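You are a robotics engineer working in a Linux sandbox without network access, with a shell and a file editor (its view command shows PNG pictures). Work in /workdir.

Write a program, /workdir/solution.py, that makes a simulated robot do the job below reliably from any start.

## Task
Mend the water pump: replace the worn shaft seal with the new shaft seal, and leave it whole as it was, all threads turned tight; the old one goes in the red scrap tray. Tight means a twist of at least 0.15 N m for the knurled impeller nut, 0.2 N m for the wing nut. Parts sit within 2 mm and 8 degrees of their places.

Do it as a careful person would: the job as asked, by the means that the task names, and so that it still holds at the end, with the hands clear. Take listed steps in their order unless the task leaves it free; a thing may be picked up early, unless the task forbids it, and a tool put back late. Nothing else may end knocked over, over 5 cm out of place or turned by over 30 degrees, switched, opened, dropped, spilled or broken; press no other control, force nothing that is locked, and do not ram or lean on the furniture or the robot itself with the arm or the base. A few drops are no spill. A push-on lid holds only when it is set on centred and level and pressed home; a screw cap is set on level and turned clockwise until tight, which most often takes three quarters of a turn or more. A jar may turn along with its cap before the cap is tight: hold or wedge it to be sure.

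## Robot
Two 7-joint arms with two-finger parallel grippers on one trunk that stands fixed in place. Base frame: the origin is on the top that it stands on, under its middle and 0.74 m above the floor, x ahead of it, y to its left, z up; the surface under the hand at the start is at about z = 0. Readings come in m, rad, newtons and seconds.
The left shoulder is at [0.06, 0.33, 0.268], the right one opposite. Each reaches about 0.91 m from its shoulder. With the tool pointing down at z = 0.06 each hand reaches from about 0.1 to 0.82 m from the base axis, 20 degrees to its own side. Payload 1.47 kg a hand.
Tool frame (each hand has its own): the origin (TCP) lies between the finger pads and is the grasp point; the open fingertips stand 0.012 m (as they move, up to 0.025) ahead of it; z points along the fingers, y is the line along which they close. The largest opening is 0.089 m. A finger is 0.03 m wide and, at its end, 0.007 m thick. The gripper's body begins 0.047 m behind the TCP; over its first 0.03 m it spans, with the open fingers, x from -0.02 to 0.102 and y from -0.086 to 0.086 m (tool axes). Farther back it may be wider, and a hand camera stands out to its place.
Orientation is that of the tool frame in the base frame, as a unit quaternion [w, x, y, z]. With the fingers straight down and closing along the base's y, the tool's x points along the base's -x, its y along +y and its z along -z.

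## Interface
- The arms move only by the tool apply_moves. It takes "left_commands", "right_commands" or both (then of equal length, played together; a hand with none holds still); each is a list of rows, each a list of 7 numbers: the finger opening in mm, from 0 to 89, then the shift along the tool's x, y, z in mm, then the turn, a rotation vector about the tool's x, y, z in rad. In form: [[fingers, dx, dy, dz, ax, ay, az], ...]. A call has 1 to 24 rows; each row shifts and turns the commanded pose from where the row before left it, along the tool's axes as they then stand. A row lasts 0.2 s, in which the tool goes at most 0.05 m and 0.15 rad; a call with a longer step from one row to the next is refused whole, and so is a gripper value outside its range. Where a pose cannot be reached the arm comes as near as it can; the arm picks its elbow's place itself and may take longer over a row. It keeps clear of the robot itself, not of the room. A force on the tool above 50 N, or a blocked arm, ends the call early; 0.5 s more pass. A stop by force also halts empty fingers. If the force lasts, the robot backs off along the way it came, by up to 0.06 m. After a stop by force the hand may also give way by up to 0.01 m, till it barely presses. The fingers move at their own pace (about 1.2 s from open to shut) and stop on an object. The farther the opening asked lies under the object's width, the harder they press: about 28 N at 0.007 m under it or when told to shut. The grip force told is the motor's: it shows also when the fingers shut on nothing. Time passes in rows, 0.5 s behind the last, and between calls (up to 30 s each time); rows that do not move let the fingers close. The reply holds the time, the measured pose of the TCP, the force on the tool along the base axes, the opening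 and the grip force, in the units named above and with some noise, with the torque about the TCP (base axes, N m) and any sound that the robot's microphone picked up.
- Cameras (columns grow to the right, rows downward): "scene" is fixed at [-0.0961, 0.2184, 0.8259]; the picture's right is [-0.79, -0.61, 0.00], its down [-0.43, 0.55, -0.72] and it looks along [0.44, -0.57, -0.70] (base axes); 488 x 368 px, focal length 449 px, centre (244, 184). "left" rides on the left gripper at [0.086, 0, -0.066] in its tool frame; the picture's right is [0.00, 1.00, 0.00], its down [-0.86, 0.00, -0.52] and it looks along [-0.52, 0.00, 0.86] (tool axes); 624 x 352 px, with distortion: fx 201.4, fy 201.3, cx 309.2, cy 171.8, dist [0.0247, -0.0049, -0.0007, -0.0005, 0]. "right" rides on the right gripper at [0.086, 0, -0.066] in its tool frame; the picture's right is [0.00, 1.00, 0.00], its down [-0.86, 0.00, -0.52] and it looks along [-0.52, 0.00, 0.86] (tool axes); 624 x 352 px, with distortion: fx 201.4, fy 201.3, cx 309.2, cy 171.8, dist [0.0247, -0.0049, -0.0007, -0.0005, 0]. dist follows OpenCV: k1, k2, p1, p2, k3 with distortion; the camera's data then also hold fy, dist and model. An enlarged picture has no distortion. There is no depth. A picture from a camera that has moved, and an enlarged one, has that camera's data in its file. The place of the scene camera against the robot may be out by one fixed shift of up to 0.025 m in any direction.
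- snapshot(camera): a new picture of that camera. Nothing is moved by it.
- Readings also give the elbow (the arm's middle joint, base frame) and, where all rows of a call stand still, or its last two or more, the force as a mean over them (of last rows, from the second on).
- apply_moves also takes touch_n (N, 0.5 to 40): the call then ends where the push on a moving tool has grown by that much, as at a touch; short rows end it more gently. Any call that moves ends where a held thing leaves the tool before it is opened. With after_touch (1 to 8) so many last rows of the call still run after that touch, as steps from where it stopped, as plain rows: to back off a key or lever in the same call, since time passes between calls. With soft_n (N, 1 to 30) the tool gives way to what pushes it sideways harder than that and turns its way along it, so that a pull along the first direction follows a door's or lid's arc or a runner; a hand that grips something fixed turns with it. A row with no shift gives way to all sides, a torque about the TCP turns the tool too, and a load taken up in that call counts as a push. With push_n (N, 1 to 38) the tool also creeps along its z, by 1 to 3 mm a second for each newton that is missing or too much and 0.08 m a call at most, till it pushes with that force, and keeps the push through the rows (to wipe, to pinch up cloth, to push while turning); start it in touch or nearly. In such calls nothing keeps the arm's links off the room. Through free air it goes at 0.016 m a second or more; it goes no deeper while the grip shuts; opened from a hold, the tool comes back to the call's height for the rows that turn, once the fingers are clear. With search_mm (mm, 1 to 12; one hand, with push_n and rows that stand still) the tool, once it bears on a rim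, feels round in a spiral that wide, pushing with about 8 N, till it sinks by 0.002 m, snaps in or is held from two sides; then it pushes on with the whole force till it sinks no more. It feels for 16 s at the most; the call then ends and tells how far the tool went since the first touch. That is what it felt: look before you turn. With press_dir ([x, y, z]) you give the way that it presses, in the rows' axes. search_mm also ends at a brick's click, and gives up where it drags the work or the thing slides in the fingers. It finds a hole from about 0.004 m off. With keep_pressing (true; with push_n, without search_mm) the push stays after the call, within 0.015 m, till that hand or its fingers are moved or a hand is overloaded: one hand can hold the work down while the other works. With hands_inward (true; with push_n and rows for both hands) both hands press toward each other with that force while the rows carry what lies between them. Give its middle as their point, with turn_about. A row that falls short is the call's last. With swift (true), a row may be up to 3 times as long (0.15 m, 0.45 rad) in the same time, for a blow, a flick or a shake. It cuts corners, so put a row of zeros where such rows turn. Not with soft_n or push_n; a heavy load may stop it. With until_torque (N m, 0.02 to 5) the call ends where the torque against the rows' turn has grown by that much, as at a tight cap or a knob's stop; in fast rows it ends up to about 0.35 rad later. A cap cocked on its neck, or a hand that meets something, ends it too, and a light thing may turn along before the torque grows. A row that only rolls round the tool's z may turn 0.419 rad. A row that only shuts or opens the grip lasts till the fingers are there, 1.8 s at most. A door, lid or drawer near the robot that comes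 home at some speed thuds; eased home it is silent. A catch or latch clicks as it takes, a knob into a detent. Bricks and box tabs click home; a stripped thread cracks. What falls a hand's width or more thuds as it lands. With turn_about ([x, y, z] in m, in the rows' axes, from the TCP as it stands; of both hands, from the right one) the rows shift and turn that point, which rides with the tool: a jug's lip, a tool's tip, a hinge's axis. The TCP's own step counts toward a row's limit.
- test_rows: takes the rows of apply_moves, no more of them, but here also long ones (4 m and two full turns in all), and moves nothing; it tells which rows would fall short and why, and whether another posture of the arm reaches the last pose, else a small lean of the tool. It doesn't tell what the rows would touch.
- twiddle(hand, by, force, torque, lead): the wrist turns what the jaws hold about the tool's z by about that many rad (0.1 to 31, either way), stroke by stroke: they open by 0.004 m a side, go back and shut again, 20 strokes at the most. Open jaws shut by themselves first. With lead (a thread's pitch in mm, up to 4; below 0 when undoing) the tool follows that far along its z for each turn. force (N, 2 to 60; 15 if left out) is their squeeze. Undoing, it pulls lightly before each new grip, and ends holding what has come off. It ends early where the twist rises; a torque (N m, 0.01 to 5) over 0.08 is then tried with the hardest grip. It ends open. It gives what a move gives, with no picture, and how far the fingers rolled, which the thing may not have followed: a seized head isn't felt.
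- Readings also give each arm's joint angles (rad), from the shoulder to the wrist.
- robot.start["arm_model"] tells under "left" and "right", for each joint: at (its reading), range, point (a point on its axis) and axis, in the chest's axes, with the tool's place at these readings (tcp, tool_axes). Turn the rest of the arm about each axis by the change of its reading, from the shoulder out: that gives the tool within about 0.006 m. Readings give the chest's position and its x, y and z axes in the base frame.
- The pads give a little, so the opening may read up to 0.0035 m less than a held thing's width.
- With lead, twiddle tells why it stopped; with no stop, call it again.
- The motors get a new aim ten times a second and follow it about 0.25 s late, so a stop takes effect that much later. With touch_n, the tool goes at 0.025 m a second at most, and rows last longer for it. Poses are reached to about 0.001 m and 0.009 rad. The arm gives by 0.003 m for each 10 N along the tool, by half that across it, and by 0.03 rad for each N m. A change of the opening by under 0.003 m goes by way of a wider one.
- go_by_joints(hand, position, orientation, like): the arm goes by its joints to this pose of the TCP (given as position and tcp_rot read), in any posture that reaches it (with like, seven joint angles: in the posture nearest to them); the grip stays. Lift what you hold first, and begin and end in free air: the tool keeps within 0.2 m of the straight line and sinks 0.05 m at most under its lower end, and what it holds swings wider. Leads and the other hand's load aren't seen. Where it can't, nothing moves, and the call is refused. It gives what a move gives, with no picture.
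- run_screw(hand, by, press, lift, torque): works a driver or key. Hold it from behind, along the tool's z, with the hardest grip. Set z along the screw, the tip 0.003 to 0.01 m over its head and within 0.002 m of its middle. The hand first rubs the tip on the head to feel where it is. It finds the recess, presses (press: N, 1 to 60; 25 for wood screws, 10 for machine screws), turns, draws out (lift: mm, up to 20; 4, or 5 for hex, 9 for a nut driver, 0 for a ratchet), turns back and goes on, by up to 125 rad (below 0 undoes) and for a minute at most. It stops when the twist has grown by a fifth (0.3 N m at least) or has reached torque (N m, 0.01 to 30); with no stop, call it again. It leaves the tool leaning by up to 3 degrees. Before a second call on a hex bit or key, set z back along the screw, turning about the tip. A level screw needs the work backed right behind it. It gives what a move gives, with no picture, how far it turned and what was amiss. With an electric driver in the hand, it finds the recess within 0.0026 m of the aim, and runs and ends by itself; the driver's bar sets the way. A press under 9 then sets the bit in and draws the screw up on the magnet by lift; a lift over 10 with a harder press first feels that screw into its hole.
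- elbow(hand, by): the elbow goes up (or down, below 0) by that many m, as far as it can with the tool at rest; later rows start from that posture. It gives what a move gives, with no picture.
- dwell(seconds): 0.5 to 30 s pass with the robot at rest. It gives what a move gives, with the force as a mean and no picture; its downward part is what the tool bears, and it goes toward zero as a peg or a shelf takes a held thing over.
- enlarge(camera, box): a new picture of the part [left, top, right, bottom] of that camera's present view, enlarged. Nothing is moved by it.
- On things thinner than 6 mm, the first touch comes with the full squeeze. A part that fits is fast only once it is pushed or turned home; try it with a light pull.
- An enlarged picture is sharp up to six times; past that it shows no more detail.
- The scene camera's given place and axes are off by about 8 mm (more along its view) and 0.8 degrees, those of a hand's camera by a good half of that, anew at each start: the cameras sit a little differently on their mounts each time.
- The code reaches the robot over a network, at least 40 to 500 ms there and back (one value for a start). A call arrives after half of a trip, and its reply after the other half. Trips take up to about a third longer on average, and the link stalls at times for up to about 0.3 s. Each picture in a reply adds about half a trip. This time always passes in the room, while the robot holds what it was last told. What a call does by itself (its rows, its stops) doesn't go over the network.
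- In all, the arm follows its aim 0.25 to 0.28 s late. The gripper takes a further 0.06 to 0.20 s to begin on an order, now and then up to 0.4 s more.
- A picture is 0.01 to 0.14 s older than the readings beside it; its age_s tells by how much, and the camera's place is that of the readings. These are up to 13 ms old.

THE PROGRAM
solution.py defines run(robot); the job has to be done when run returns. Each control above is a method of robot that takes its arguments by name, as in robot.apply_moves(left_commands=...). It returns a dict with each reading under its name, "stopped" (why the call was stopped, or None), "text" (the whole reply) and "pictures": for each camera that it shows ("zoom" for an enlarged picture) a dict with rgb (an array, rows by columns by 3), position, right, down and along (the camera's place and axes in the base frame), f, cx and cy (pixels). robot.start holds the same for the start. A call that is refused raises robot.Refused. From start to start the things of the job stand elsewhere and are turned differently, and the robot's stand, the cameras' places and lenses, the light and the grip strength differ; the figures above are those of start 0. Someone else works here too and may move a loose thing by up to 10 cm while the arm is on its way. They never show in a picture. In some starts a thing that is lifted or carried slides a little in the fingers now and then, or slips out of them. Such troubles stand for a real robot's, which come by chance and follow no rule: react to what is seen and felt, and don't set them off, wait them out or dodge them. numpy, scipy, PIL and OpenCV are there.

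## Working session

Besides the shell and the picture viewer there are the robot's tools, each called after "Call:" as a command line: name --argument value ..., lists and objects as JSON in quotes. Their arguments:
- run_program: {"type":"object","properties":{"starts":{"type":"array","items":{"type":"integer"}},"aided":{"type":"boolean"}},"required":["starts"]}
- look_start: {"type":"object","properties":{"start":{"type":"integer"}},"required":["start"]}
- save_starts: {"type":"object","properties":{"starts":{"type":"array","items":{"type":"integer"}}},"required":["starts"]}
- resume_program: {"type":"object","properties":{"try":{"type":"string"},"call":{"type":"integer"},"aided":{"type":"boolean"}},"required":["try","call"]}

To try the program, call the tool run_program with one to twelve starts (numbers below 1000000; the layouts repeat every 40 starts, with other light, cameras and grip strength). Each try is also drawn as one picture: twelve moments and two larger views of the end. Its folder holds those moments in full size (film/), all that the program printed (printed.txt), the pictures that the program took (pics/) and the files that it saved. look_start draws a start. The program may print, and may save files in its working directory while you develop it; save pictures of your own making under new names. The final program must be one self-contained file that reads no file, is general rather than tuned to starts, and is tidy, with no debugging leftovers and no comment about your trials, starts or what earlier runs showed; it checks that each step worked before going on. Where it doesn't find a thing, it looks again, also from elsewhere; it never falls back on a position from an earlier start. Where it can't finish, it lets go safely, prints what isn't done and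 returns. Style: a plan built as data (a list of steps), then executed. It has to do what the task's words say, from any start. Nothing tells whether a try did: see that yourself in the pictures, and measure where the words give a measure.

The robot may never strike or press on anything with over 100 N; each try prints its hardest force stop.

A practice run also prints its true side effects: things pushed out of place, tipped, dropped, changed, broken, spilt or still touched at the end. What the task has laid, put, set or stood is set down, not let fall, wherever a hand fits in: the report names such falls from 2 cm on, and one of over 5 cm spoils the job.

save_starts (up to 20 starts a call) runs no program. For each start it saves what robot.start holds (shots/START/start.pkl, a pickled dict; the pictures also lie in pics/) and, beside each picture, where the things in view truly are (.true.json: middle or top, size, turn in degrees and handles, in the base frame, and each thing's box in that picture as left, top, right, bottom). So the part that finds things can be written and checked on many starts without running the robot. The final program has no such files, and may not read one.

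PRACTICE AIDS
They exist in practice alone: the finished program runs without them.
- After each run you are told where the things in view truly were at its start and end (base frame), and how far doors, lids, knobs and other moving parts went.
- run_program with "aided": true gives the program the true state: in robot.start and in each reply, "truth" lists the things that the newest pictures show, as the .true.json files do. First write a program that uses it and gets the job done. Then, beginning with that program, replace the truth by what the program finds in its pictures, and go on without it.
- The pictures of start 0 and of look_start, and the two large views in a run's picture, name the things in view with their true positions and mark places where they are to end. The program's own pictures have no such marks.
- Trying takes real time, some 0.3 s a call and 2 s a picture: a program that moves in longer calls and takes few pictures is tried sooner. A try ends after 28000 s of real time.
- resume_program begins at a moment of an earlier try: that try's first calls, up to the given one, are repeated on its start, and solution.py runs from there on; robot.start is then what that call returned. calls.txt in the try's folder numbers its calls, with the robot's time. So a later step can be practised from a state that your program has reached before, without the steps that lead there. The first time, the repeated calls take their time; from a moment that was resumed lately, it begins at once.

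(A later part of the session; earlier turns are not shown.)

```bash
cd /workdir; cat src/a_head.py src/b_vision.py src/c_things.py
```

```text
"""Replace the shaft seal of a water pump, working with the right arm and its hand camera."""
from dataclasses import dataclass
from functools import lru_cache
from itertools import chain, islice, product

import cv2
import numpy as np
from scipy import ndimage
from scipy.optimize import least_squares
from scipy.spatial.transform import Rotation

PI = np.pi


class Trouble(Exception):
    """Something did not go as expected."""


def at(place, z):
    """The point over a place at the height z."""
    return np.array([place[0], place[1], z])


def heading(angle):
    return np.array([np.cos(angle), np.sin(angle), 0.0])


def apart(a, b):
    """The distance of two places, seen from above."""
    return float(np.hypot(a[0] - b[0], a[1] - b[1]))


def nearest(angle, to, period=2 * PI):
    """The angle's equivalent that lies nearest to another."""
    return to + (angle - to + period / 2) % period - period / 2


def about_z(angle):
    return Rotation.from_rotvec([0.0, 0.0, angle])


# ---------------------------------------------------------------- pictures

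CAMERA_AXES = ("right", "down", "along")


class Mount:
    """Where the hand camera sits on the tool: the given place and a correction that is measured."""
    spread = np.array([0.005] * 3 + [0.007] * 3)

    def __init__(self, picture, tcp, tool):
        self.place = tool.inv().apply(np.array(picture["position"]) - tcp)
        self.axes = tool.inv() * camera_axes(picture)
        self.error = np.zeros(6)

    def axes_at(self, tool):
        return dict(zip(CAMERA_AXES, (tool * self.axes).as_matrix().T))


def camera_axes(picture):
    return Rotation.from_matrix(np.column_stack([picture[name] for name in CAMERA_AXES]))


class View:
    """A picture of the hand camera, with the tool's place at that moment."""

    def __init__(self, picture, tcp, mount):
        self.rgb = np.asarray(picture["rgb"], np.float32)
        self.smooth = cv2.GaussianBlur(self.rgb, (0, 0), 0.8)
        self.focal = np.array([picture["f"], picture.get("fy", picture["f"])])
        self.centre = np.array([picture["cx"], picture["cy"]]) - 0.5
        self.dist = picture.get("dist")
        self.axes = camera_axes(picture)
        self.tcp, self.tool, self.mount = tcp, self.axes * mount.axes.inv(), mount

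    def camera(self):
        error = self.mount.error
        return self.tcp + self.tool.apply(self.mount.place + error[:3]), self.axes * Rotation.from_rotvec(error[3:])

    def project(self, points):
        place, axes = self.camera()
        q = (points - place) @ axes.as_matrix()
        depth = np.maximum(q[..., 2], 1e-3)
        x, y = q[..., 0] / depth, q[..., 1] / depth
        if self.dist is not None:
            k1, k2, p1, p2, k3 = self.dist
            r = np.minimum(x * x + y * y, 3.5)
            x, y = x * k + 2 * p1 * x * y + p2 * (r + 2 * x * x), y * k + p1 * (r + 2 * y * y) + 2 * p2 * x * y
        return np.stack([x, y], -1) * self.focal + self.centre

    def scale(self, point):
        """Pixels per metre at a point."""
        place, axes = self.camera()
        return self.focal[0] / max(axes.inv().apply(point - place)[2], 0.02)

    def shows(self, pixels, border=2):
        height, width = self.rgb.shape[:2]
        u, v = pixels[..., 0], pixels[..., 1]
        return (u > border) & (v > border) & (u < width - 1 - border) & (v < height - 1 - border)

    def sample(self, pixels, image=None):
        grid = np.clip(pixels, -9, 9999).astype(np.float32).reshape(len(pixels), -1, 2)
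        found = cv2.remap(self.smooth if image is None else image, grid, None, cv2.INTER_LINEAR,
                          borderMode=cv2.BORDER_REPLICATE)
        return found.reshape(*pixels.shape[:-1], -1)

    def flatten(self, grid, z):
        """The picture as seen from above on the plane z, and which of its cells the picture covers."""
        pixels = self.project(grid.points(z))
        blur = 0.5 * grid.cell * self.scale(at(grid.middle, z))
        return self.sample(pixels, cv2.GaussianBlur(self.rgb, (0, 0), max(blur, 0.5))), self.shows(pixels)


class Grid:
    """Square cells round a place on the table; the first index runs along x."""

    def __init__(self, middle, reach, cell):
        self.middle, self.cell, self.half = at(middle, 0.0), cell, int(np.ceil(reach / cell))

    def points(self, z=0.0):
        steps = np.arange(-self.half, self.half + 1) * self.cell
        x, y = np.meshgrid(steps, steps, indexing="ij")
        return self.middle + np.stack([x, y, np.full_like(x, z)], -1)

    def place(self, index):
        return self.middle + at(np.array(index) - self.half, 0.0) * self.cell

    def index(self, points):
        steps = np.round((points[..., :2] - self.middle[:2]) / self.cell).astype(int) + self.half
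        return tuple(np.moveaxis(np.clip(steps, 0, 2 * self.half), -1, 0))


def edge_field(image):
    """For each pixel a complex number: its length tells how clear an edge is, its angle twice the normal's."""
    image = np.sqrt(image + 8.0)
    gx, gy = np.gradient(image, axis=(0, 1))
    xx, yy, xy = (gx * gx).sum(-1), (gy * gy).sum(-1), (gx * gy).sum(-1)
    return (xx - yy + 2j * xy) / (xx + yy + 0.2 ** 2)


def ring_match(view, grid, rims, foot):
    """For each cell, how well level rims (radius, height) round it match the picture's edges."""
    margin = int(np.ceil(max(radius for radius, _ in rims) / grid.cell)) + 2
    wide = Grid(grid.middle, (grid.half + margin - 0.5) * grid.cell, grid.cell)
    x, y = np.meshgrid(*[np.arange(-margin, margin + 1.0)] * 2, indexing="ij")
    total = 0.0
    for z in sorted({z for _, z in rims}):
        image, seen = view.flatten(wide, foot + z)
        edges = edge_field(image) * seen
        kernel = 0.0
        for radius in (r for r, height in rims if height == z):
            band = np.exp(-0.5 * ((np.hypot(x, y) - radius / grid.cell) / 0.6) ** 2)
            kernel = kernel + band / band.sum() * np.exp(2j * np.arctan2(y, x))
        total = total + cv2.filter2D(edges.real, -1, kernel.real) + cv2.filter2D(edges.imag, -1, kernel.imag)
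    return total[margin:-margin, margin:-margin] / len(rims)


def ring(radius, z, centre=(0.0, 0.0), count=72):
    """A level circle as an outline: pairs of close points along it."""
    angles = np.arange(count)[:, None] * 2 * PI / count + [0.0, 0.01]
    return at(centre, z) + radius * np.stack([np.cos(angles), np.sin(angles), 0 * angles], -1)


def outline_of(rims):
    return np.concatenate([ring(radius, z) for radius, z in rims])


def placed(outline, place, yaw=0.0):
    return outline @ about_z(yaw).as_matrix().T + place


def trace(view, outline):
    """The outline's pixels and normals in the picture."""
    pixels = view.project(outline)
    along = pixels[..., 1, :] - pixels[..., 0, :]
    along /= np.linalg.norm(along, axis=-1, keepdims=True) + 1e-12
    return pixels[..., 0, :], along[..., ::-1] * [1, -1]


def find_edges(view, outline, reach):
    """The edges next to an outline: which of its points have one, at what pixels, with what normals."""
    pixels, normals = trace(view, outline)
    span = max(reach * view.scale(outline[:, 0].mean(0)), 2.0)
    steps = np.arange(-span, span + 0.01, 0.5)
    lines = pixels[:, None] + normals[:, None] * steps[:, None]
    along = normals[:, None, ::-1] * [1, -1]
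    profile = np.sqrt(sum(view.sample(lines + along * k) for k in (-1.5, 0, 1.5)) / 3 + 8.0)
    slope = np.linalg.norm(np.gradient(profile, axis=1), axis=2)
    best = np.clip(np.argmax(slope * np.exp(-0.5 * (steps / span) ** 2), 1), 1, len(steps) - 2)
    before, peak, after = (slope[np.arange(len(best)), best + k] for k in (-1, 0, 1))
    good = (peak >= before) & (peak >= after) & (peak > 0.05) & view.shows(pixels, span)
    shift = steps[best] + 0.25 * (before - after) / np.minimum(before - 2 * peak + after, -1e-9)
    return good, (pixels + normals * shift[:, None])[good], normals[good]


def fit_outline(views, model, start, spread, reaches=(0.0012, 0.0007, 0.0004)):
    """Adjust the numbers of model(numbers), an outline, until it lies on the pictures' edges.

    spread tells how far each number is expected to be from its start.
    """
    start, spread = np.asarray(start, float), np.asarray(spread, float)
    numbers = start
    for reach in reaches:
        outline = model(numbers)
        found = [(view, view.scale(outline[:, 0].mean(0)), *find_edges(view, outline, reach)) for view in views]

        def misses(x):
            points = model(x)[:, 0]
            gaps = np.concatenate([((view.project(points[good]) - pixels) * normals).sum(1) / scale
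                                   for view, scale, good, pixels, normals in found]) / (0.3 * reach)
            return np.r_[0.4 * np.sign(gaps) * np.sqrt(np.log1p(gaps ** 2)), (x - start) / spread]

        numbers = least_squares(misses, numbers, x_scale=spread, max_nfev=15).x
    model(numbers)
    return numbers


def outline_match(view, outline, blur=0.0003):
    """How well outlines (any number of them, in the leading axes) lie along the picture's edges: 0 to 1."""
    points = outline.reshape(-1, 3)
    pixels_per_blur = max(blur * view.scale(points.mean(0)), 0.7)
    image = cv2.GaussianBlur(view.rgb, (0, 0), pixels_per_blur)
    image = cv2.resize(image, None, fx=1 / pixels_per_blur, fy=1 / pixels_per_blur, interpolation=cv2.INTER_LINEAR)
    edges = edge_field(image)
    pixels, normals = trace(view, outline)
    found = view.sample((pixels + 0.5) / pixels_per_blur - 0.5, np.stack([edges.real, edges.imag], -1).astype(np.float32))
    wanted = (normals[..., 1] + 1j * normals[..., 0]) ** 2
    return ((found[..., 0] * wanted.real + found[..., 1] * wanted.imag) * view.shows(pixels)).mean(-1)


def blueness(rgb):
    return (rgb[..., 2] - rgb[..., 0]) / (rgb[..., 2] + rgb[..., 0] + 12.0)


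def redness(rgb):
    return (rgb[..., 0] - rgb[..., 1]) / (rgb[..., 0] + rgb[..., 1] + 12.0)


# ---------------------------------------------------------------- the things and how they look
# A rim is a level round edge, (radius, height over the thing's foot). Lengths are in m, openings in mm.
# A block is (x from, x to, y from, y to, height), a drum an upright cylinder (radius, height).
# The pump's x runs from its axis toward the outlet, its y through the two studs.

COVER_RIMS, COVER_SEAT = ((0.01455, 0.040), (0.0199, 0.040), (0.0449, 0.0125)), 0.096
CASING_RIMS = ((0.035, 0.1008), (0.0449, 0.1015))
HUB_RIMS, HUB_SEAT = ((0.00695, 0.009), (0.00333, 0.009)), 0.110
SHAFT_TOP, STUD_TOP, STUD_SPAN = 0.113, 0.119, 0.062
PUMP_BLOCKS = ((-0.065, 0.065, -0.065, 0.065, 0.010), (0.0, 0.072, -0.025, 0.025, 0.056),
               (0.0, 0.075, -0.012, 0.012, 0.098), (-0.010, 0.010, -0.072, 0.072, 0.102),
               (-0.003, 0.003, -0.065, 0.065, STUD_TOP))
PUMP_DRUMS = ((0.048, 0.102),)
TRAY_HALF, TRAY_WALL, TRAY_TOP, TRAY_FLOOR = np.array([0.054, 0.044]), 0.004, 0.031, 0.004
PITCH, THREAD = 0.001, 0.006
GOOD_MATCH = 0.45
BLUE, STEEL, BROWN, BRASS = (0.12, 1.0), (-0.3, 0.3), (-1.0, 0.05), (-1.0, -0.2)        # ranges of blueness


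def wing_outline():
    """Both faces of both wings of a wing nut; they lie along x."""
    corners = np.array([(5.2, 9), (7.8, 17.5), (9, 19.7), (11, 20.3), (13.5, 20), (15.2, 18.5), (16.3, 13.5), (11.8, 6)])
    run = np.r_[0, np.cumsum(np.linalg.norm(np.diff(corners, axis=0), axis=1))]
    steps = np.arange(0.5, run[-1] - 0.5, 0.8)[:, None] + [0.0, 0.05]
    x, z = np.interp(steps, run, corners[:, 0]), np.interp(steps, run, corners[:, 1])
    return np.concatenate([np.stack([end * x, face + 0 * x, z], -1) for end in (1, -1) for face in (1.5, -1.5)]) / 1000


def ear_outline(z):
    """The ends of the two ears that the studs go through; they lie along y."""
    outer_half = ring(0.0095, z, (0, STUD_SPAN), 48)[:25]
    return np.concatenate([outer_half, outer_half * [-1, -1, 1]])


def on_studs(outline):
    return np.concatenate([outline + [0, side * STUD_SPAN, 0] for side in (1, -1)])


def tray_outline():
    corners = np.array([(1, 1), (-1, 1), (-1, -1), (1, -1), (1, 1)])
    steps = (np.arange(4)[:, None] + np.linspace(0.15, 0.85, 12)).reshape(-1, 1) + [0.0, 0.01]
    x, y = (np.interp(steps, range(5), corners[:, k]) for k in (0, 1))
    return np.concatenate([np.stack([x * TRAY_HALF[0], y * TRAY_HALF[1], z + 0 * x], -1) for z in (0.0, TRAY_TOP)])


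def tray_blocks():
    (x, y), wall = TRAY_HALF, TRAY_WALL
    return ((-x, x, -y, y, TRAY_FLOOR), (-x, wall - x, -y, y, TRAY_TOP), (x - wall, x, -y, y, TRAY_TOP),
            (-x, x, -y, wall - y, TRAY_TOP), (-x, x, y - wall, y, TRAY_TOP))


@dataclass(eq=False)
class Part:
    name: str
    rims: tuple
    drums: tuple                # they enclose it
    width: float                # between the fingers
    opening: float              # of the fingers round it
    grip: float                 # height of the TCP over its foot
    seat: float                 # height of its foot on the pump
    marks: np.ndarray = None    # edges that show how it is turned
    tint: tuple = STEEL
    stud: int = 0               # the side of the stud that it sits on; 0 for the pump's axis
    flat: bool = False          # gripped by flat faces, which lie along its x
    stroke: float = 0.0         # a nut's turn in one grip
    torque: float = 0.0         # the twist that a nut has to be felt to take
    nip: float = 0.0            # the turn that it is given beyond that
    state: str = "pump"         # or "hand", "table", "tray", "lost"
    place: np.ndarray = None    # of its foot
    yaw: float = 0.0
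    turns: float = 0.0          # how far a nut stands from its seat

    @property
    def radius(self):
        return max(radius for radius, _ in self.drums)

    @property
    def guide(self):
        """The height of the shaft or studs that it goes over."""
        return STUD_TOP if self.stud or self.radius > STUD_SPAN else SHAFT_TOP

    @property
    def height(self):
        return max(height for _, height in self.drums)


def make_parts():
    seal = dict(rims=((0.01255, 0.012), (0.0053, 0.0112)), drums=((0.0125, 0.012),),
                width=25, opening=35, grip=0.0272, seat=0.076)
    wing_nut = dict(rims=HUB_RIMS, drums=((0.0165, 0.020),), marks=wing_outline(), flat=True,
                    width=3.2, opening=42, grip=0.0355, seat=HUB_SEAT, stroke=PI, torque=0.28, nip=0.06)
    cover_marks = np.concatenate([ear_outline(0.014), on_studs(ring(0.0037, 0.014, count=36))])
    parts = [
        Part("first wing nut", stud=1, **wing_nut),
        Part("second wing nut", stud=-1, **wing_nut),
        Part("cover", COVER_RIMS, ((0.072, 0.016), (0.020, 0.040)), marks=cover_marks, tint=BLUE,
             width=40, opening=54, grip=0.046, seat=COVER_SEAT),
        Part("knurled nut", ((0.0106, 0.012), (0.0034, 0.012)), ((0.011, 0.012),),
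             width=22, opening=32, grip=0.028, seat=0.104, stroke=4.6, torque=0.18, nip=0.3),
        Part("impeller", ((0.01095, 0.016), (0.0053, 0.016)), ((0.033, 0.010), (0.011, 0.016)),
             tint=BRASS, width=22, opening=33, grip=0.0332, seat=0.088),
        Part("worn seal", tint=BROWN, **seal),
        Part("new seal", tint=BLUE, state="lost", **seal),
    ]
    return {part.name: part for part in parts}


def raised(rims, by):
    return tuple((radius, z + by) for radius, z in rims)


def best_place(view, rims, near, reach, cell=0.0005):
    """Where within reach of a foot point the rims match best, and how well."""
    grid = Grid(near, reach, cell)
    score = ring_match(view, grid, rims, near[2])
    best = np.unravel_index(np.argmax(score), score.shape)
    return at(grid.place(best), near[2]), score[best]


def best_yaw(views, outline, place, around, reach=PI / 2, step=0.01, blur=0.0004):
    """How an outline at a place is most likely turned, and how well it then matches."""
    yaws = around + np.arange(-reach, reach, step)
    outlines = np.stack([placed(outline, place, yaw) for yaw in yaws])
    score = np.mean([outline_match(view, outlines, blur) for view in views], 0)
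    return yaws[np.argmax(score)], score.max()


def colour_fits(view, part, foot):
    radius, z = part.rims[0]
    face = 0.8 * radius if part.marks is None else 0.7 * part.rims[-1][0]
    blue = np.median(blueness(view.sample(view.project(ring(face, z)[:, 0] + foot))))
    return part.tint[0] < blue < part.tint[1]


def see_part(view, part, near, reach):
    """The foot point and yaw of a part that stands upright within reach of a foot point, or None."""
    foot, _ = best_place(view, part.rims, near, reach)
    rims = outline_of(part.rims)
    foot[:2] = fit_outline([view], lambda x: placed(rims, at(x, near[2])), foot[:2], [0.002] * 2, (0.0006, 0.0004))
    each = [outline_match(view, placed(ring(*rim), foot)) for rim in part.rims]
    if np.mean(each) < GOOD_MATCH or min(each) < 0.2 or not colour_fits(view, part, foot):
        return None
    return foot, part.yaw if part.marks is None else best_yaw([view], part.marks, foot, part.yaw)[0]


def see_held(view, part, foot, yaw):
    """A part in the fingers, expected upright at a foot point: its foot point, its lean and its yaw, or None."""
    tries = [best_place(view, part.rims, foot + [0, 0, drop], 0.012) for drop in np.arange(-0.010, 0.006, 0.002)]
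    start = max(tries, key=lambda found: found[1])[0]
    hinge, top = view.tool.apply([0, 1, 0]), at((0, 0), part.height)
    rims = outline_of(part.rims)
    whole = rims if part.marks is None else np.concatenate([rims, part.marks])
    if part.marks is not None:
        yaw = best_yaw([view], part.marks, start, yaw, 0.3, 0.005)[0]

    def posed(outline, x):
        return (placed(outline, -top, x[4]) @ Rotation.from_rotvec(hinge * x[3]).as_matrix().T) + top + x[:3]

    x = fit_outline([view], lambda x: posed(whole, x), [*start, 0.0, yaw], [0.003] * 3 + [0.15, 0.05])
    if outline_match(view, posed(rims, x)) < GOOD_MATCH:
        return None
    return posed(np.zeros(3), x), x[3], x[4]


def likely_places(view, rims, middle, reach, tint=None, count=4):
    """The places in a wide view where level rims may be, the likeliest first."""
    radius, top = max(rims)
    grid = Grid(middle, reach, max(0.0008, 0.8 / view.scale(at(middle, top))))
    score = ring_match(view, grid, rims, 0.0)
    if tint == BLUE:
        colour = cv2.GaussianBlur(blueness(view.flatten(grid, top)[0]), (0, 0), 0.4 * radius / grid.cell)
        score = score * np.clip(colour / 0.2, 0.2, 1.0)
    peaks = np.argwhere((score == ndimage.maximum_filter(score, int(0.02 / grid.cell))) & (score > 0.2))
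    return [grid.place(index) for index in sorted(peaks, key=lambda index: -score[tuple(index)])[:count]]


def pump_rims(closed):
    return raised(COVER_RIMS, COVER_SEAT) if closed else CASING_RIMS


def see_pump(view, closed, near, reach):
    """The axis of the pump, with its cover on or off, or None."""
    outline = outline_of(pump_rims(closed))
    axis, _ = best_place(view, pump_rims(closed), near, reach)
    axis[:2] = fit_outline([view], lambda x: placed(outline, at(x, 0.0)), axis[:2], [0.002] * 2, (0.0008, 0.0005))
    return axis if outline_match(view, placed(outline, axis)) > GOOD_MATCH else None


def see_pump_yaw(views, closed, axis):
    marks = np.concatenate([ear_outline(HUB_SEAT if closed else 0.102), on_studs(ring(0.002, STUD_TOP, count=24))])
    return outlet_side(views, axis, best_yaw(views, marks, axis, 0.0, step=0.004)[0])


def see_tray(view, middle, reach):
    """The middle and yaw of the red tray, or None."""
    grid, outline = Grid(middle, reach, 0.002), tray_outline()
    image, seen = view.flatten(grid, TRAY_TOP)
    labels, count = ndimage.label(ndimage.binary_closing((redness(image) > 0.3) & seen, iterations=2))
    for label in range(1, count + 1):
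        cells = np.argwhere(labels == label)
        centre, sides, angle = cv2.minAreaRect(cells.astype(np.float32))
        short, long = np.sort(sides) * grid.cell
        if 0.078 < short < 0.135 and 0.098 < long < 0.155 and len(cells) > 0.6 * sides[0] * sides[1]:
            shifts = Grid(grid.place(centre), 0.016, 0.002).points().reshape(-1, 3)
            poses = [(*shift[:2], np.radians(angle) + turn) for turn in (0, PI / 2) for shift in shifts]
            outlines = np.stack([placed(outline, at(pose, 0.0), pose[2]) for pose in poses])
            pose = poses[np.argmax(outline_match(view, outlines, 0.0015))]
            pose = fit_outline([view], lambda x: placed(outline, at(x, 0.0), x[2]), pose, [0.004, 0.004, 0.1], (0.003, 0.002))
            return at(pose, 0.0), pose[2]
    return None


def see_bare_table(view, grid, round_about):
    """The cells that show the bare table top: wide, even patches of the colour that prevails round a place."""
    image, seen = view.flatten(grid, 0.0)
    red, green, blue = np.moveaxis(np.log(image + 6.0), -1, 0)
    tones = np.stack([green - (red + blue) / 2, blue - red, (red + green + blue) / 3], -1)
    near = seen & (np.linalg.norm(grid.points() - at(round_about, 0.0), axis=-1) < 0.25)
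    off = np.abs(tones - np.median(tones[near], 0)) / [0.06, 0.22, 0.75]
    even = np.hypot(*np.gradient(tones[..., 2])) < 0.09
    labels, count = ndimage.label(ndimage.binary_opening(seen & even & (off.max(-1) < 1), iterations=2))
    wide = np.bincount(labels.ravel()) * grid.cell ** 2 > 0.006
    return wide[labels] & (labels > 0)


def fit_mount(sightings, mount, axis, yaw, cells):
    """Measure the camera's mount from sightings (view, rims, their place on the pump); gives the pump's axis and yaw."""
    for cell in cells:
        found = []
        for view, rims, place in sightings:
            top = max(z for _, z in rims)
            seen, match = best_place(view, rims, placed(at(place, 0.0), axis, yaw), 25 * cell, cell)
            if match > 0.4:
                found.append((view, at(place, top), view.project(at(seen, top))))

        def misses(x):
            mount.error = x[:6]
            gaps = [(view.project(placed(point, at(x[6:8], 0.0), x[8])) - pixel) / view.scale(point + axis)
                    for view, point, pixel in found]
            return np.r_[np.ravel(gaps) / 0.0004, x[:6] / mount.spread, (x[8] - yaw) / 0.1]

        x = least_squares(misses, np.r_[mount.error, axis[:2], yaw], loss="soft_l1", x_scale=0.005).x
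        mount.error, axis, yaw = x[:6], at(x[6:8], 0.0), x[8]
    return axis, yaw


def refine_mount(views, mount, axis, yaw):
    """Fit the mount and the closed pump to all its rims; gives the pump's axis and yaw, and how well they match."""
    whole = np.concatenate([outline_of(pump_rims(True)), on_studs(outline_of(raised(HUB_RIMS, HUB_SEAT)))])

    def model(x):
        mount.error = x[:6]
        return placed(whole, at(x[6:8], 0.0), x[8])

    x = fit_outline(views, model, np.r_[mount.error, axis[:2], yaw], np.r_[mount.spread, 0.01, 0.01, 0.1],
                    (0.0016, 0.001, 0.0006, 0.0004))
    return at(x[6:8], 0.0), x[8], [outline_match(view, model(x)) for view in views]


def outlet_side(views, axis, yaw):
    """Of the two ways that the pump may face, the one with the brass outlet at its x."""
    def brass(way):
        spot = placed(ring(0.002, 0.095, (0.071, 0), 8)[:, 0], axis, way)
        return sum(-blueness(view.sample(view.project(spot))).mean() for view in views if view.shows(view.project(spot)).all())

    return max((yaw, yaw + PI), key=brass)
```

```bash
cd /workdir; cat src/d_arm.py src/e_bench.py
```

```text
# ---------------------------------------------------------------- the arm

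UP = [0, 0, -1]                 # in the axes of a tool that points down
MOST_SHIFT, MOST_TURN, MOST_ROLL, MOST_ROWS = 0.048, 0.145, 0.41, 24
MOST_TWIST = 2.3                # of the wrist, from where the camera faces away from the shoulder
NEAREST, FARTHEST = 0.187, 0.66  # of the wrist, from the shoulder's axis


@dataclass(eq=False)
class Stance:
    """A pose of the tool, fingers down: the TCP, the heading of the camera's side, and the wrist's lean that way."""
    place: np.ndarray
    yaw: float
    tilt: float = 0.0

    @property
    def tool(self):
        return Rotation.from_euler("ZXY", [self.yaw, PI, -self.tilt])

    def higher(self, by):
        return Stance(self.place + [0, 0, by], self.yaw, self.tilt)

    def level(self, z):
        return self.higher(z - self.place[2])


class Arm:
    """One arm with its gripper and camera. Its aim is the commanded pose, from which the next row goes on."""

    def __init__(self, robot, hand):
        self.robot, self.hand, self.reading = robot, hand, robot.start
        self.shoulder = at(np.add(robot.start["chest position"], robot.start["arm_model"][hand]["point"][0]), 0.0)
        self.opening = min(self.gap, 89.0)
        self.aim_here()
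        self.mount = Mount(robot.start["pictures"][hand], self.tcp, self.tool)

    def read(self, name):
        return self.reading[f"{self.hand}_{name}"]

    @property
    def tcp(self):
        return np.array(self.read("position"))

    @property
    def tool(self):
        w, x, y, z = self.read("tcp_rot")
        return Rotation.from_quat([x, y, z, w])

    @property
    def gap(self):
        return self.read("finger_gap") * 1000

    @property
    def stance(self):
        place, tool = self.aim
        _, side, ahead = tool.as_matrix().T
        yaw = nearest(np.arctan2(side[0], -side[1]), self.facing(place, self.read("joint angles")[6]))
        return Stance(place, yaw, np.arcsin(-ahead @ heading(yaw)))

    @property
    def twist(self):
        return self.facing(self.aim[0]) - self.stance.yaw

    def aim_here(self):
        self.aim = self.tcp, self.tool

    def facing(self, place, twist=0.0):
        """The yaw that the tool has over a place with the wrist at this twist."""
        return np.arctan2(place[1] - self.shoulder[1], place[0] - self.shoulder[0]) - twist

    def spans(self, stance):
        """Whether a stance lies in the ring and the twist that the arm works in."""
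        wrist = stance.place - stance.tool.apply([0, 0, 0.25])
        return NEAREST <= apart(wrist, self.shoulder) <= FARTHEST and abs(self.facing(stance.place) - stance.yaw) <= MOST_TWIST

    def reaches(self, stances):
        rows = self.rows(stances, cut=False)
        return "fall short" not in self.robot.test_rows(**{f"{self.hand}_commands": rows})["text"]

    def way(self, start, goal, step=MOST_SHIFT):
        """Stances from one to another, on a curve round the shoulder."""
        ends = np.array([[apart(s.place, self.shoulder), self.facing(s.place), s.place[2], s.yaw, s.tilt] for s in (start, goal)])
        out, swing, rise, turn, lean = np.abs(ends[1] - ends[0])
        count = int(max(np.linalg.norm([out, swing * ends[:, 0].max(), rise]) / step, (turn + lean) / MOST_TURN) * 1.02) + 1
        return [Stance(at(self.shoulder + radius * heading(azimuth), z), yaw, tilt)
                for radius, azimuth, z, yaw, tilt in np.linspace(*ends, count + 1)[1:]]

    def rows(self, stances, origin=None, cut=True):
        """The rows that lead through stances, from the aim or another pose."""
        (place, tool), rows = origin or self.aim, []
        for stance in stances:
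            shift, turn = stance.place - place, (tool.inv() * stance.tool).as_rotvec()
            pieces = int(cut * max(np.linalg.norm(shift) / MOST_SHIFT, np.linalg.norm(turn) / MOST_TURN)) + 1
            for _ in range(pieces):
                rows.append([self.opening, *tool.inv().apply(shift / pieces) * 1000, *turn / pieces])
                place, tool = place + shift / pieces, tool * Rotation.from_rotvec(turn / pieces)
        return np.array(rows).tolist()

    def still(self, count=1):
        return [[self.opening, 0, 0, 0, 0, 0, 0]] * count

    def rolling(self, angle, step=MOST_ROLL):
        """Rows that turn the tool about its own axis, counter-clockwise from above."""
        count = int(abs(angle) / step) + 1
        return [[self.opening, 0, 0, 0, 0, 0, -float(angle) / count]] * count

    def send(self, rows, **options):
        """Play rows. Tells whether a touch, a torque or a search that was asked for ended them."""
        for first in range(0, len(rows), MOST_ROWS):
            some = rows[first:first + MOST_ROWS]
            self.reading = self.robot.apply_moves(**{f"{self.hand}_commands": some}, **options)
            stop, short = self.reading["stopped"], "out of reach" in self.reading["text"]
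            for row in some:
                place, tool = self.aim
                self.aim = place + tool.apply(row[1:4]) / 1000, tool * Rotation.from_rotvec(row[4:])
            if stop or short or "push_n" in options:
                self.aim_here()
            if short:
                raise Trouble("a pose is out of reach")
            if stop and (not options or any(words in stop for words in ("left the tool", "passed its limit", "blocked"))):
                raise Trouble(stop)
            if stop:
                return True
        return False

    def go(self, goal, step=MOST_SHIFT, rest=1, **options):
        return self.send(self.rows(self.way(self.stance, goal, step)) + self.still(rest), **options)

    def settle(self, goal, opening=None):
        """Make up what the measured pose lacks of a stance and take that as the aim; then maybe set the fingers."""
        rows = self.rows([goal], (self.tcp, self.tool))
        if opening is not None:
            self.opening = opening
            rows += self.still()
        self.send(rows)
        self.aim = goal.place, goal.tool

    def open(self, opening):
        self.opening = opening
        self.send(self.still())
        self.aim_here()

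    def unfold(self, stance):
        """Go to a stance by the joints, into a posture from which the wrist can turn far both ways."""
        x, y, z, w = stance.tool.as_quat().tolist()
        azimuth = float(self.facing(stance.place))
        self.reading = self.robot.go_by_joints(hand=self.hand, position=stance.place.tolist(), orientation=[w, x, y, z],
                                               like=[azimuth, -0.5, 0.0, 2.2, 0.0, 1.3, azimuth - float(stance.yaw)])
        self.aim = stance.place, stance.tool
        if np.linalg.norm(self.tcp - stance.place) > 0.02:
            self.aim_here()
            raise Trouble("the arm did not get over the table")

    def snapshot(self):
        return View(self.robot.snapshot(camera=self.hand)["pictures"][self.hand], self.tcp, self.mount)

    def zoom(self, point, reach):
        """An enlarged view of what lies within reach of a point."""
        whole = View({**self.robot.start["pictures"][self.hand], **self.mount.axes_at(self.tool)}, self.tcp, self.mount)
        size = np.array(whole.rgb.shape[1::-1], float)
        half = size / size[1] * np.clip(reach * whole.scale(point), size[1] / 12, size[1] / 2 - 1)
        middle = np.clip(whole.project(point), half, size - half)
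        box = np.r_[middle - half, middle + half].astype(int).tolist()
        return View(self.robot.enlarge(camera=self.hand, box=box)["pictures"]["zoom"], self.tcp, self.mount)


# ---------------------------------------------------------------- the bench, and the room that the hand needs

def fingertips(opening):
    """How far the fingertips stand ahead of the TCP; they swing forward as they shut."""
    return np.sqrt(0.055 ** 2 - (opening / 2000 - 0.009) ** 2) - 0.030


def box_points(x, y, z):
    steps = [np.linspace(low, high, int((high - low) / spacing) + 2) for (low, high), spacing in zip((x, y, z), (0.007, 0.007, 0.04))]
    return np.stack(np.meshgrid(*steps), -1).reshape(-1, 3)


@lru_cache(maxsize=None)
def hand_points(opening):
    """Points that fill the hand, in the tool's frame."""
    half = opening / 2000
    fingers = np.concatenate([box_points((-0.015, 0.015), (half, half + 0.011), (-0.012, fingertips(opening))),
                              box_points((-0.015, 0.015), (half, half + 0.028), (-0.012, 0.004))])
    return np.concatenate([
        fingers, fingers * [1, -1, 1],
        box_points((-0.020, 0.020), (-half - 0.042, half + 0.042), (-0.047, -0.012)),       # the fingers' links
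        box_points((-0.038, 0.038), (-0.055, 0.055), (-0.150, -0.077)),                     # the body
        box_points((-0.056, -0.030), (-0.020, 0.020), (-0.130, -0.077)),                    # its socket
        box_points((0.030, 0.105), (-0.020, 0.020), (-0.085, -0.047)),                      # the camera
        box_points((-0.048, 0.048), (-0.048, 0.048), (-0.190, -0.150)),                     # the wrist
    ])


@dataclass(eq=False)
class Hold:
    """How a part sits in the fingers."""
    part: Part
    foot: np.ndarray            # in the tool's frame
    turn: float                 # the part's yaw less the tool's
    tilt: float                 # of the tool, when the part is upright

    def stance(self, foot, yaw, tilt=None):
        """The stance with this yaw that puts the part's foot at a point."""
        stance = Stance(foot, yaw, self.tilt if tilt is None else tilt)
        stance.place = foot - stance.tool.apply(self.foot)
        return stance

    def points(self):
        underside = np.concatenate([ring(self.part.radius * share, 0.0, count=36)[:, 0] for share in (0.3, 0.65, 1.0)])
        return self.foot + Stance(self.foot, 0.0, self.tilt).tool.inv().apply(underside)


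class Bench:
    """What is known of the table: where the things stand and how high they are."""

    def __init__(self, shoulders):
        self.shoulders, self.parts = shoulders, make_parts()
        self.pump, self.pump_yaw, self.tray, self.tray_yaw = None, 0.0, None, 0.0
        self.grid = Grid(shoulders[0] + [0.2, 0.15, 0], 0.6, 0.004)
        self.bare = np.zeros(self.grid.points().shape[:2], bool)
        self.others = np.zeros(self.bare.shape)

    @property
    def closed(self):
        return self.parts["cover"].state == "pump"

    def seat(self, part):
        """Where a part's foot is on the pump; a nut stands as high as it is unscrewed."""
        return placed(np.array([0, part.stud * STUD_SPAN, part.seat + part.turns * PITCH]), self.pump, self.pump_yaw)

    def chart(self, views):
        """Mark the bare table, and take every large unknown patch for the foot of something steep and tall."""
        self.bare = np.any([see_bare_table(view, self.grid, self.pump) for view in views], 0)
        known = self.bare.copy()
        for place, radius in [(self.pump, 0.12), (self.tray, 0.085), *[(shoulder, 0.14) for shoulder in self.shoulders]]:
            known |= np.linalg.norm(self.grid.points() - place, axis=-1) < radius
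        inside = ndimage.distance_transform_edt(~known) * self.grid.cell
        large = ndimage.distance_transform_edt(inside < 0.045) * self.grid.cell < 0.045
        self.others = np.where(large, np.minimum(3 * inside, 0.29), 0.0)

    def solids(self, without):
        """Place, yaw, blocks and drums of each known thing."""
        yield np.zeros(3), 0.0, (), ((0.04, 0.6),)
        for shoulder in self.shoulders:
            yield shoulder, 0.0, (), ((0.062, 0.06),)
        if self.pump is not None:
            yield self.pump, self.pump_yaw, PUMP_BLOCKS, PUMP_DRUMS
            for part in self.parts.values():
                if part is not without and part.state in ("pump", "table", "tray"):
                    yield self.seat(part) if part.state == "pump" else part.place, 0.0, (), part.drums
        if self.tray is not None:
            yield self.tray, self.tray_yaw, tray_blocks(), ()

    def heights(self, points, margin, without=None):
        """The height of what stands under points, or within a margin of them."""
        top = self.others[self.grid.index(points)]
        top = np.where(top > 0, np.minimum(top + 3 * margin, 0.29), 0.0)
        for place, yaw, blocks, drums in self.solids(without):
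            x, y, _ = np.moveaxis(placed(points - place, 0.0, -yaw), -1, 0)
            for x0, x1, y0, y1, height in blocks:
                outside = np.hypot(x - np.clip(x, x0, x1), y - np.clip(y, y0, y1))
                top = np.maximum(top, (outside <= margin) * (place[2] + height))
            for radius, height in drums:
                top = np.maximum(top, (np.hypot(x, y) <= radius + margin) * (place[2] + height))
        return top

    def lacking(self, stances, points, margin, without=None):
        """For each stance, how much higher it has to be for points of the tool to keep a margin from all things."""
        points = np.stack([stance.place + stance.tool.apply(points) for stance in stances])
        top = self.heights(points, margin, without)
        return (top + (top > TRAY_FLOOR) * margin / 2 - points[..., 2]).max(1)

    def room(self, stances, points, without=None):
        """For each stance, about how far points of the tool stay from all things, up to 16 mm."""
        return 0.004 * sum(self.lacking(stances, points, margin, without) < 0.0005 for margin in (0.003, 0.007, 0.011, 0.016))

    def free_places(self, part):
        """Bare places within the arm's reach where a part may stand for a while, the best first."""
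        points = self.grid.points()

        def away(place):
            return np.linalg.norm(points - at(place, 0.0), axis=-1)

        cover, (own, other_arm) = self.parts["cover"], self.shoulders
        taken = [(self.pump, 0.11), (self.tray, 0.07), (np.zeros(3), 0.07), (other_arm, 0.1)]
        taken += [(other.place, other.radius + 0.005) for other in self.parts.values() if other is not part and other.state == "table"]
        if self.closed and part is not cover:
            taken += [(place, cover.radius + 0.005) for place in islice(self.free_places(cover), 1)]
        spare = np.min([ndimage.distance_transform_edt(self.bare) * self.grid.cell,
                        *[away(place) - radius for place, radius in taken]], 0) - part.radius
        from_tall = np.minimum(ndimage.distance_transform_edt(self.others < 0.02) * self.grid.cell, away((0, 0)) - 0.04)
        cost = away(self.pump) - 3 * np.minimum(spare, 0.045) - 2 * np.minimum(from_tall, 0.12)
        cost[(spare < 0.005) | (away(own) < NEAREST + 0.04) | (away(own) > FARTHEST - 0.03)] = np.inf
        while np.isfinite(cost.min()):
            place = points[np.unravel_index(np.argmin(cost), cost.shape)]
            yield place
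            cost[away(place) < 0.03] = np.inf
```

```bash
cd /workdir; sed -n 1,270p src/f_job.py
```

```text
# ---------------------------------------------------------------- the job

WIDE_HEIGHT, HOVER = 0.33, 0.045
TWISTS = np.arange(-2.25, 2.3, 0.25)
TILTS = np.radians([0, 7, 13, 18, 24])


class Job:
    """The skills that the plan is made of. Each goes on from the state that the parts are in."""

    def __init__(self, robot):
        self.arm, self.spare_arm = Arm(robot, "right"), Arm(robot, "left")
        self.bench = Bench([self.arm.shoulder, self.spare_arm.shoulder])
        self.hold = None

    # -------- getting about

    def tool_points(self):
        if self.hold is None:
            return hand_points(self.arm.opening)
        return np.concatenate([hand_points(self.hold.part.width), self.hold.points()])

    def route(self, goal):
        """The stances to go through: straight there if that is clear, else up, across and down."""
        start, points = self.arm.stance, self.tool_points()
        way = [start, *self.arm.way(start, goal, 0.02)]
        lacking = self.bench.lacking(way, points, 0.02)
        if lacking.max() <= 0:
            return [goal]
        height = max(stance.place[2] + max(lack, 0.0) for stance, lack in zip(way, lacking))
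        return [stance.level(height) for stance in (start, goal) if height > stance.place[2] + 0.002] + [goal]

    def travel(self, goal):
        *corners, goal = self.route(goal)
        for corner in corners:
            self.arm.go(corner, rest=0)
            self.check_hold()
        self.arm.go(goal, step=0.035)
        self.check_hold()

    def best_stance(self, options, points, without=None):
        """Of (stance, cost) options the one that is in reach and leaves most room for its cost, or None."""
        options = [(stance, cost) for stance, cost in options if self.arm.spans(stance)]
        if not options:
            return None
        room = self.bench.room([stance for stance, _ in options], points, without)
        ranked = sorted((cost - 250 * free, index) for index, ((_, cost), free) in enumerate(zip(options, room)) if free > 0)
        for _, index in ranked[:12]:
            stance = options[index][0]
            corners = [self.arm.stance, *self.route(stance.higher(HOVER)), stance]
            ways = [self.arm.way(a, b) for a, b in zip(corners, corners[1:])]
            if self.arm.reaches([step for way in ways for step in way[::-(len(way) // 4 + 1)][::-1]]):
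                return stance
        return None

    def overlook(self, point, height, ahead=0.0, twist=0.0):
        """Stand over a point, or so that it lies some way toward the camera."""
        for turn in sorted(TWISTS, key=lambda turn: abs(turn - twist)):
            place = at(point, height) - ahead * heading(self.arm.facing(point, turn))
            stance = Stance(place, self.arm.facing(place, turn))
            if self.arm.spans(stance):
                break
        else:
            radius = np.clip(apart(point, self.arm.shoulder), NEAREST + 0.01, FARTHEST)
            stance = Stance(at(self.arm.shoulder + radius * heading(self.arm.facing(point)), height), self.arm.facing(point, twist))
        self.travel(stance.higher(max(self.bench.lacking([stance], self.tool_points(), 0.015)[0], 0.0)))

    # -------- finding things

    def make_room(self):
        """Take the left arm out of the way and bring the right one over the table."""
        spare = self.spare_arm
        aside = spare.shoulder + [0.26, 0.15, 0.42]
        if apart(spare.tcp, aside) > 0.02:
            spare.send(spare.rows([Stance(place, spare.stance.yaw) for place in (at(spare.tcp, aside[2]), aside)]))
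        self.arm.unfold(Stance(self.arm.shoulder + [0.24, 0.18, WIDE_HEIGHT + 0.02], 0.0))

    def wide_views(self, place, shifts=((0.12, 0.22), (-0.04, 0.15), (0.12, -0.2))):
        """Views of the whole table from high up, from several sides of a place."""
        for shift in shifts:
            point = at(place[:2] + shift, 0.0)
            self.overlook(point, WIDE_HEIGHT, twist=self.arm.facing(point))
            yield self.arm.snapshot()

    def near_views(self, place, z):
        """Enlarged views of the surroundings of a place, from several sides, each with its middle."""
        for twist in (0.0, 1.5, -1.5):
            self.overlook(place, 0.27, 0.02, twist)
            yield self.arm.zoom(at(place, z), 0.13), place
        for angle in np.arange(6) * PI / 3:
            middle = place + 0.2 * heading(angle)
            if self.bench.others[self.bench.grid.index(middle)] < 0.2:
                self.overlook(middle, WIDE_HEIGHT, 0.02)
                yield self.arm.zoom(at(middle, z), 0.13), middle

    def find_pump(self):
        """Find the closed pump, and measure on it how the camera sits on the hand."""
        middle = at(self.arm.tcp, 0.0)
        self.arm.send(self.arm.still())
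        for view, turn in zip(chain([self.arm.snapshot()], self.wide_views(middle)), (0.0, 0.45, -0.45, 0.2)):
            for place in likely_places(view, pump_rims(True), middle, 0.35, BLUE, count=1):
                if self.measure_pump(place, turn):
                    return
        raise Trouble("the pump is not to be seen")

    def measure_pump(self, axis, turn):
        arm, views = self.arm, []
        arm.opening = 60
        for height, twist in ((0.26, -1.8), (0.18, -1.8), (0.18, 0.0), (0.18, 1.8), (0.26, 1.8)):
            self.overlook(axis, height, twist=twist + turn)
            views.append(arm.zoom(at(axis, 0.12), 0.02 + 0.22 * height))
            if len(views) == 1:
                axis, match = best_place(views[0], pump_rims(True), axis, 0.03, 0.0012)
                if match < 0.25:
                    return False
        sightings = [(view, pump_rims(True), (0.0, 0.0)) for view in views]
        axis, _ = fit_mount(sightings, arm.mount, axis, 0.0, (0.0012, 0.0005))
        hub = raised(HUB_RIMS, HUB_SEAT)
        yaw, _ = best_yaw(views, on_studs(outline_of(hub)), axis, 0.0, blur=0.0008)
        for side in (1, -1):
            stud = placed(np.array([0, side * STUD_SPAN, STUD_TOP]), axis, yaw)
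            self.overlook(stud, 0.18, twist=0.6 * side)
            views.append(arm.zoom(stud, 0.03))
            sightings += [(view, hub, (0.0, side * STUD_SPAN)) for view in (views[-1], views[0], views[4])]
        axis, yaw = fit_mount(sightings, arm.mount, axis, yaw, (0.0003,))
        axis, yaw, matches = refine_mount(views, arm.mount, axis, yaw)
        if min(matches[:5]) < 0.3:
            arm.mount.error = np.zeros(6)
            return False
        self.bench.pump, self.bench.pump_yaw = axis, outlet_side(views[:5], axis, yaw)
        return True

    def survey(self):
        """Find the tray and the new seal, and see where the table is free."""
        bench, seal, views = self.bench, self.bench.parts["new seal"], []
        for view in self.wide_views(bench.pump, ((0.12, -0.2), (0.08, -0.02), (-0.04, 0.15), (0.12, 0.22))):
            views.append(view)
            if bench.tray is None:
                bench.tray, bench.tray_yaw = see_tray(view, bench.pump, 0.45) or (None, 0.0)
            if seal.state == "lost":
                self.pick_out(seal, view, bench.pump, 0.4)
        if bench.tray is None:
            raise Trouble("the red tray is not to be seen")
        bench.chart(views)
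        if seal.state == "lost":
            seal.place = bench.tray
            self.search(seal)

    def pick_out(self, part, view, middle, reach):
        """Look closer at the likely places of a part on the table, until one of them shows it."""
        others = [other for other in self.bench.parts.values() if other is not part and other.state in ("table", "tray")]
        for place in likely_places(view, part.rims, middle, reach, part.tint):
            if all(apart(place, other.place) > 0.015 for other in others) and self.spot(part, place, 0.006):
                part.state = "table"
                return True
        return False

    def spot(self, part, near, reach):
        """Look closely for a part near a foot point, and note where it stands."""
        found = see_part(self.arm.zoom(near + [0, 0, part.height / 2], min(part.radius, 0.045) + reach + 0.006), part, near, reach)
        if found:
            part.place, part.yaw = found
        return bool(found)

    def search(self, part):
        """Find a part that is not where it was."""
        part.state, last, bench = "lost", at(part.place, 0.0), self.bench
        if apart(last, bench.seat(part)) < 0.03:
            self.overlook(bench.seat(part), 0.18)
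            for part.turns in np.arange(0.0, THREAD / PITCH + 1, 2) if part.stroke else [0.0]:
                if self.spot(part, bench.seat(part), 0.003) and apart(part.place, bench.seat(part)) < 0.0012:
                    part.state = "pump"
                    return
        for view, middle in self.near_views(last, part.height):
            if self.pick_out(part, view, middle, 0.13):
                return
        raise Trouble(f"the {part.name} is not to be seen")

    def check_pump(self):
        """See from where the hand is that the pump stands where it stood, or else find it anew."""
        bench = self.bench
        axis = see_pump(self.arm.zoom(at(bench.pump, 0.11), 0.06), bench.closed, bench.pump, 0.008)
        if axis is not None and apart(axis, bench.pump) < 0.002:
            return True
        for view, middle in self.near_views(bench.pump, 0.1):
            for place in likely_places(view, pump_rims(bench.closed), middle, 0.13, count=1):
                views, axes = [], []
                for twist in (-1.2, 1.2):
                    self.overlook(place, 0.2, 0.05 if self.hold else 0.0, twist)
                    views.append(self.arm.zoom(at(place, 0.11), 0.075))
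                    axes.append(see_pump(views[-1], bench.closed, place, 0.012))
                if all(axis is not None for axis in axes) and apart(*axes) < 0.002:
                    bench.pump = np.mean(axes, 0)
                    bench.pump_yaw = see_pump_yaw(views, bench.closed, bench.pump)
                    return False
        raise Trouble("the pump is not to be seen")

    def check_tray(self):
        """Go over the tray, wherever it stands now."""
        bench = self.bench
        self.overlook(bench.tray, 0.2, 0.03)
        found = see_tray(self.arm.zoom(at(bench.tray, 0.02), 0.1), bench.tray, 0.15)
        views = self.near_views(bench.tray, 0.02)
        while found is None:
            view, middle = next(views, (None, None))
            if view is None:
                raise Trouble("the red tray is not to be seen")
            found = see_tray(self.arm.snapshot(), middle, 0.25)
        moved = apart(found[0], bench.tray) > 0.015
        bench.tray, bench.tray_yaw = found
        if moved:
            self.check_tray()

    # -------- taking hold and letting go

    def check_hold(self):
        if self.hold and self.arm.gap < self.hold.part.width / 2:
            raise Trouble(f"the {self.hold.part.name} has left the fingers")

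    def close_on(self, part, stance):
        """Come down over a part and shut the fingers on it."""
        arm = self.arm
        arm.go(stance.higher(0.02), step=0.03)
        arm.settle(stance.higher(0.02))
        if arm.go(stance, step=0.005, rest=0, touch_n=6) and arm.tcp[2] > stance.place[2] + 0.002:
            raise Trouble(f"the fingers met something over the {part.name}")
        self.shut(part, stance)
        foot = arm.tool.inv().apply(part.place - arm.tcp) * [1, 0, 1]
        self.hold = Hold(part, foot, part.yaw - stance.yaw, stance.tilt)

    def shut(self, part, stance):
        self.arm.settle(stance, opening=0)
        if abs(self.arm.gap - part.width) > 0.1 * part.width + 1.5:
            raise Trouble(f"the fingers did not get the {part.name}")

    def let_go(self, state, foot):
        """Open the fingers and rise clear of the part that they held."""
        part, stance = self.hold.part, self.arm.stance
        part.state, part.place, part.yaw = state, foot, stance.yaw + self.hold.turn
        self.hold = None
        self.arm.open(part.opening)
        self.arm.go(self.arm.stance.higher(HOVER), step=0.02)

    def grip_options(self, part):
        """The ways to take a part that stands on the table, each with its cost."""
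        ahead = self.arm.facing(part.place)
        yaws = [nearest(part.yaw, ahead, PI) + turn for turn in (0, PI, -PI)] if part.flat else ahead - TWISTS
        tips = fingertips(part.width)
        for yaw, tilt, shift in product(yaws, TILTS, (0.0, 0.005)):
            stance = Stance(part.place, yaw, tilt)
            over = part.grip - tips + 0.015 * np.sin(tilt)
            stance.place = part.place + heading(yaw) * shift + [0, 0, over] - stance.tool.apply([0, 0, tips])
            yield stance, 0.3 * abs(ahead - yaw) + 5 * tilt + 60 * shift + 1.2 * (tilt > 0 or shift > 0)

    def pick_up(self, part):
        """Take a part from the table, where it stands when the hand gets there."""
        self.arm.opening = part.opening
        for _ in range(4):
            if part.state == "lost":
                self.search(part)
            if part.state == "pump":
                return
            stance = self.best_stance(self.grip_options(part), hand_points(part.opening), part)
            if stance is None:
                raise Trouble(f"there is no room to take the {part.name}")
            self.travel(stance.higher(HOVER))
            place, yaw = part.place, part.yaw
            if not self.spot(part, place, 0.008):
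```

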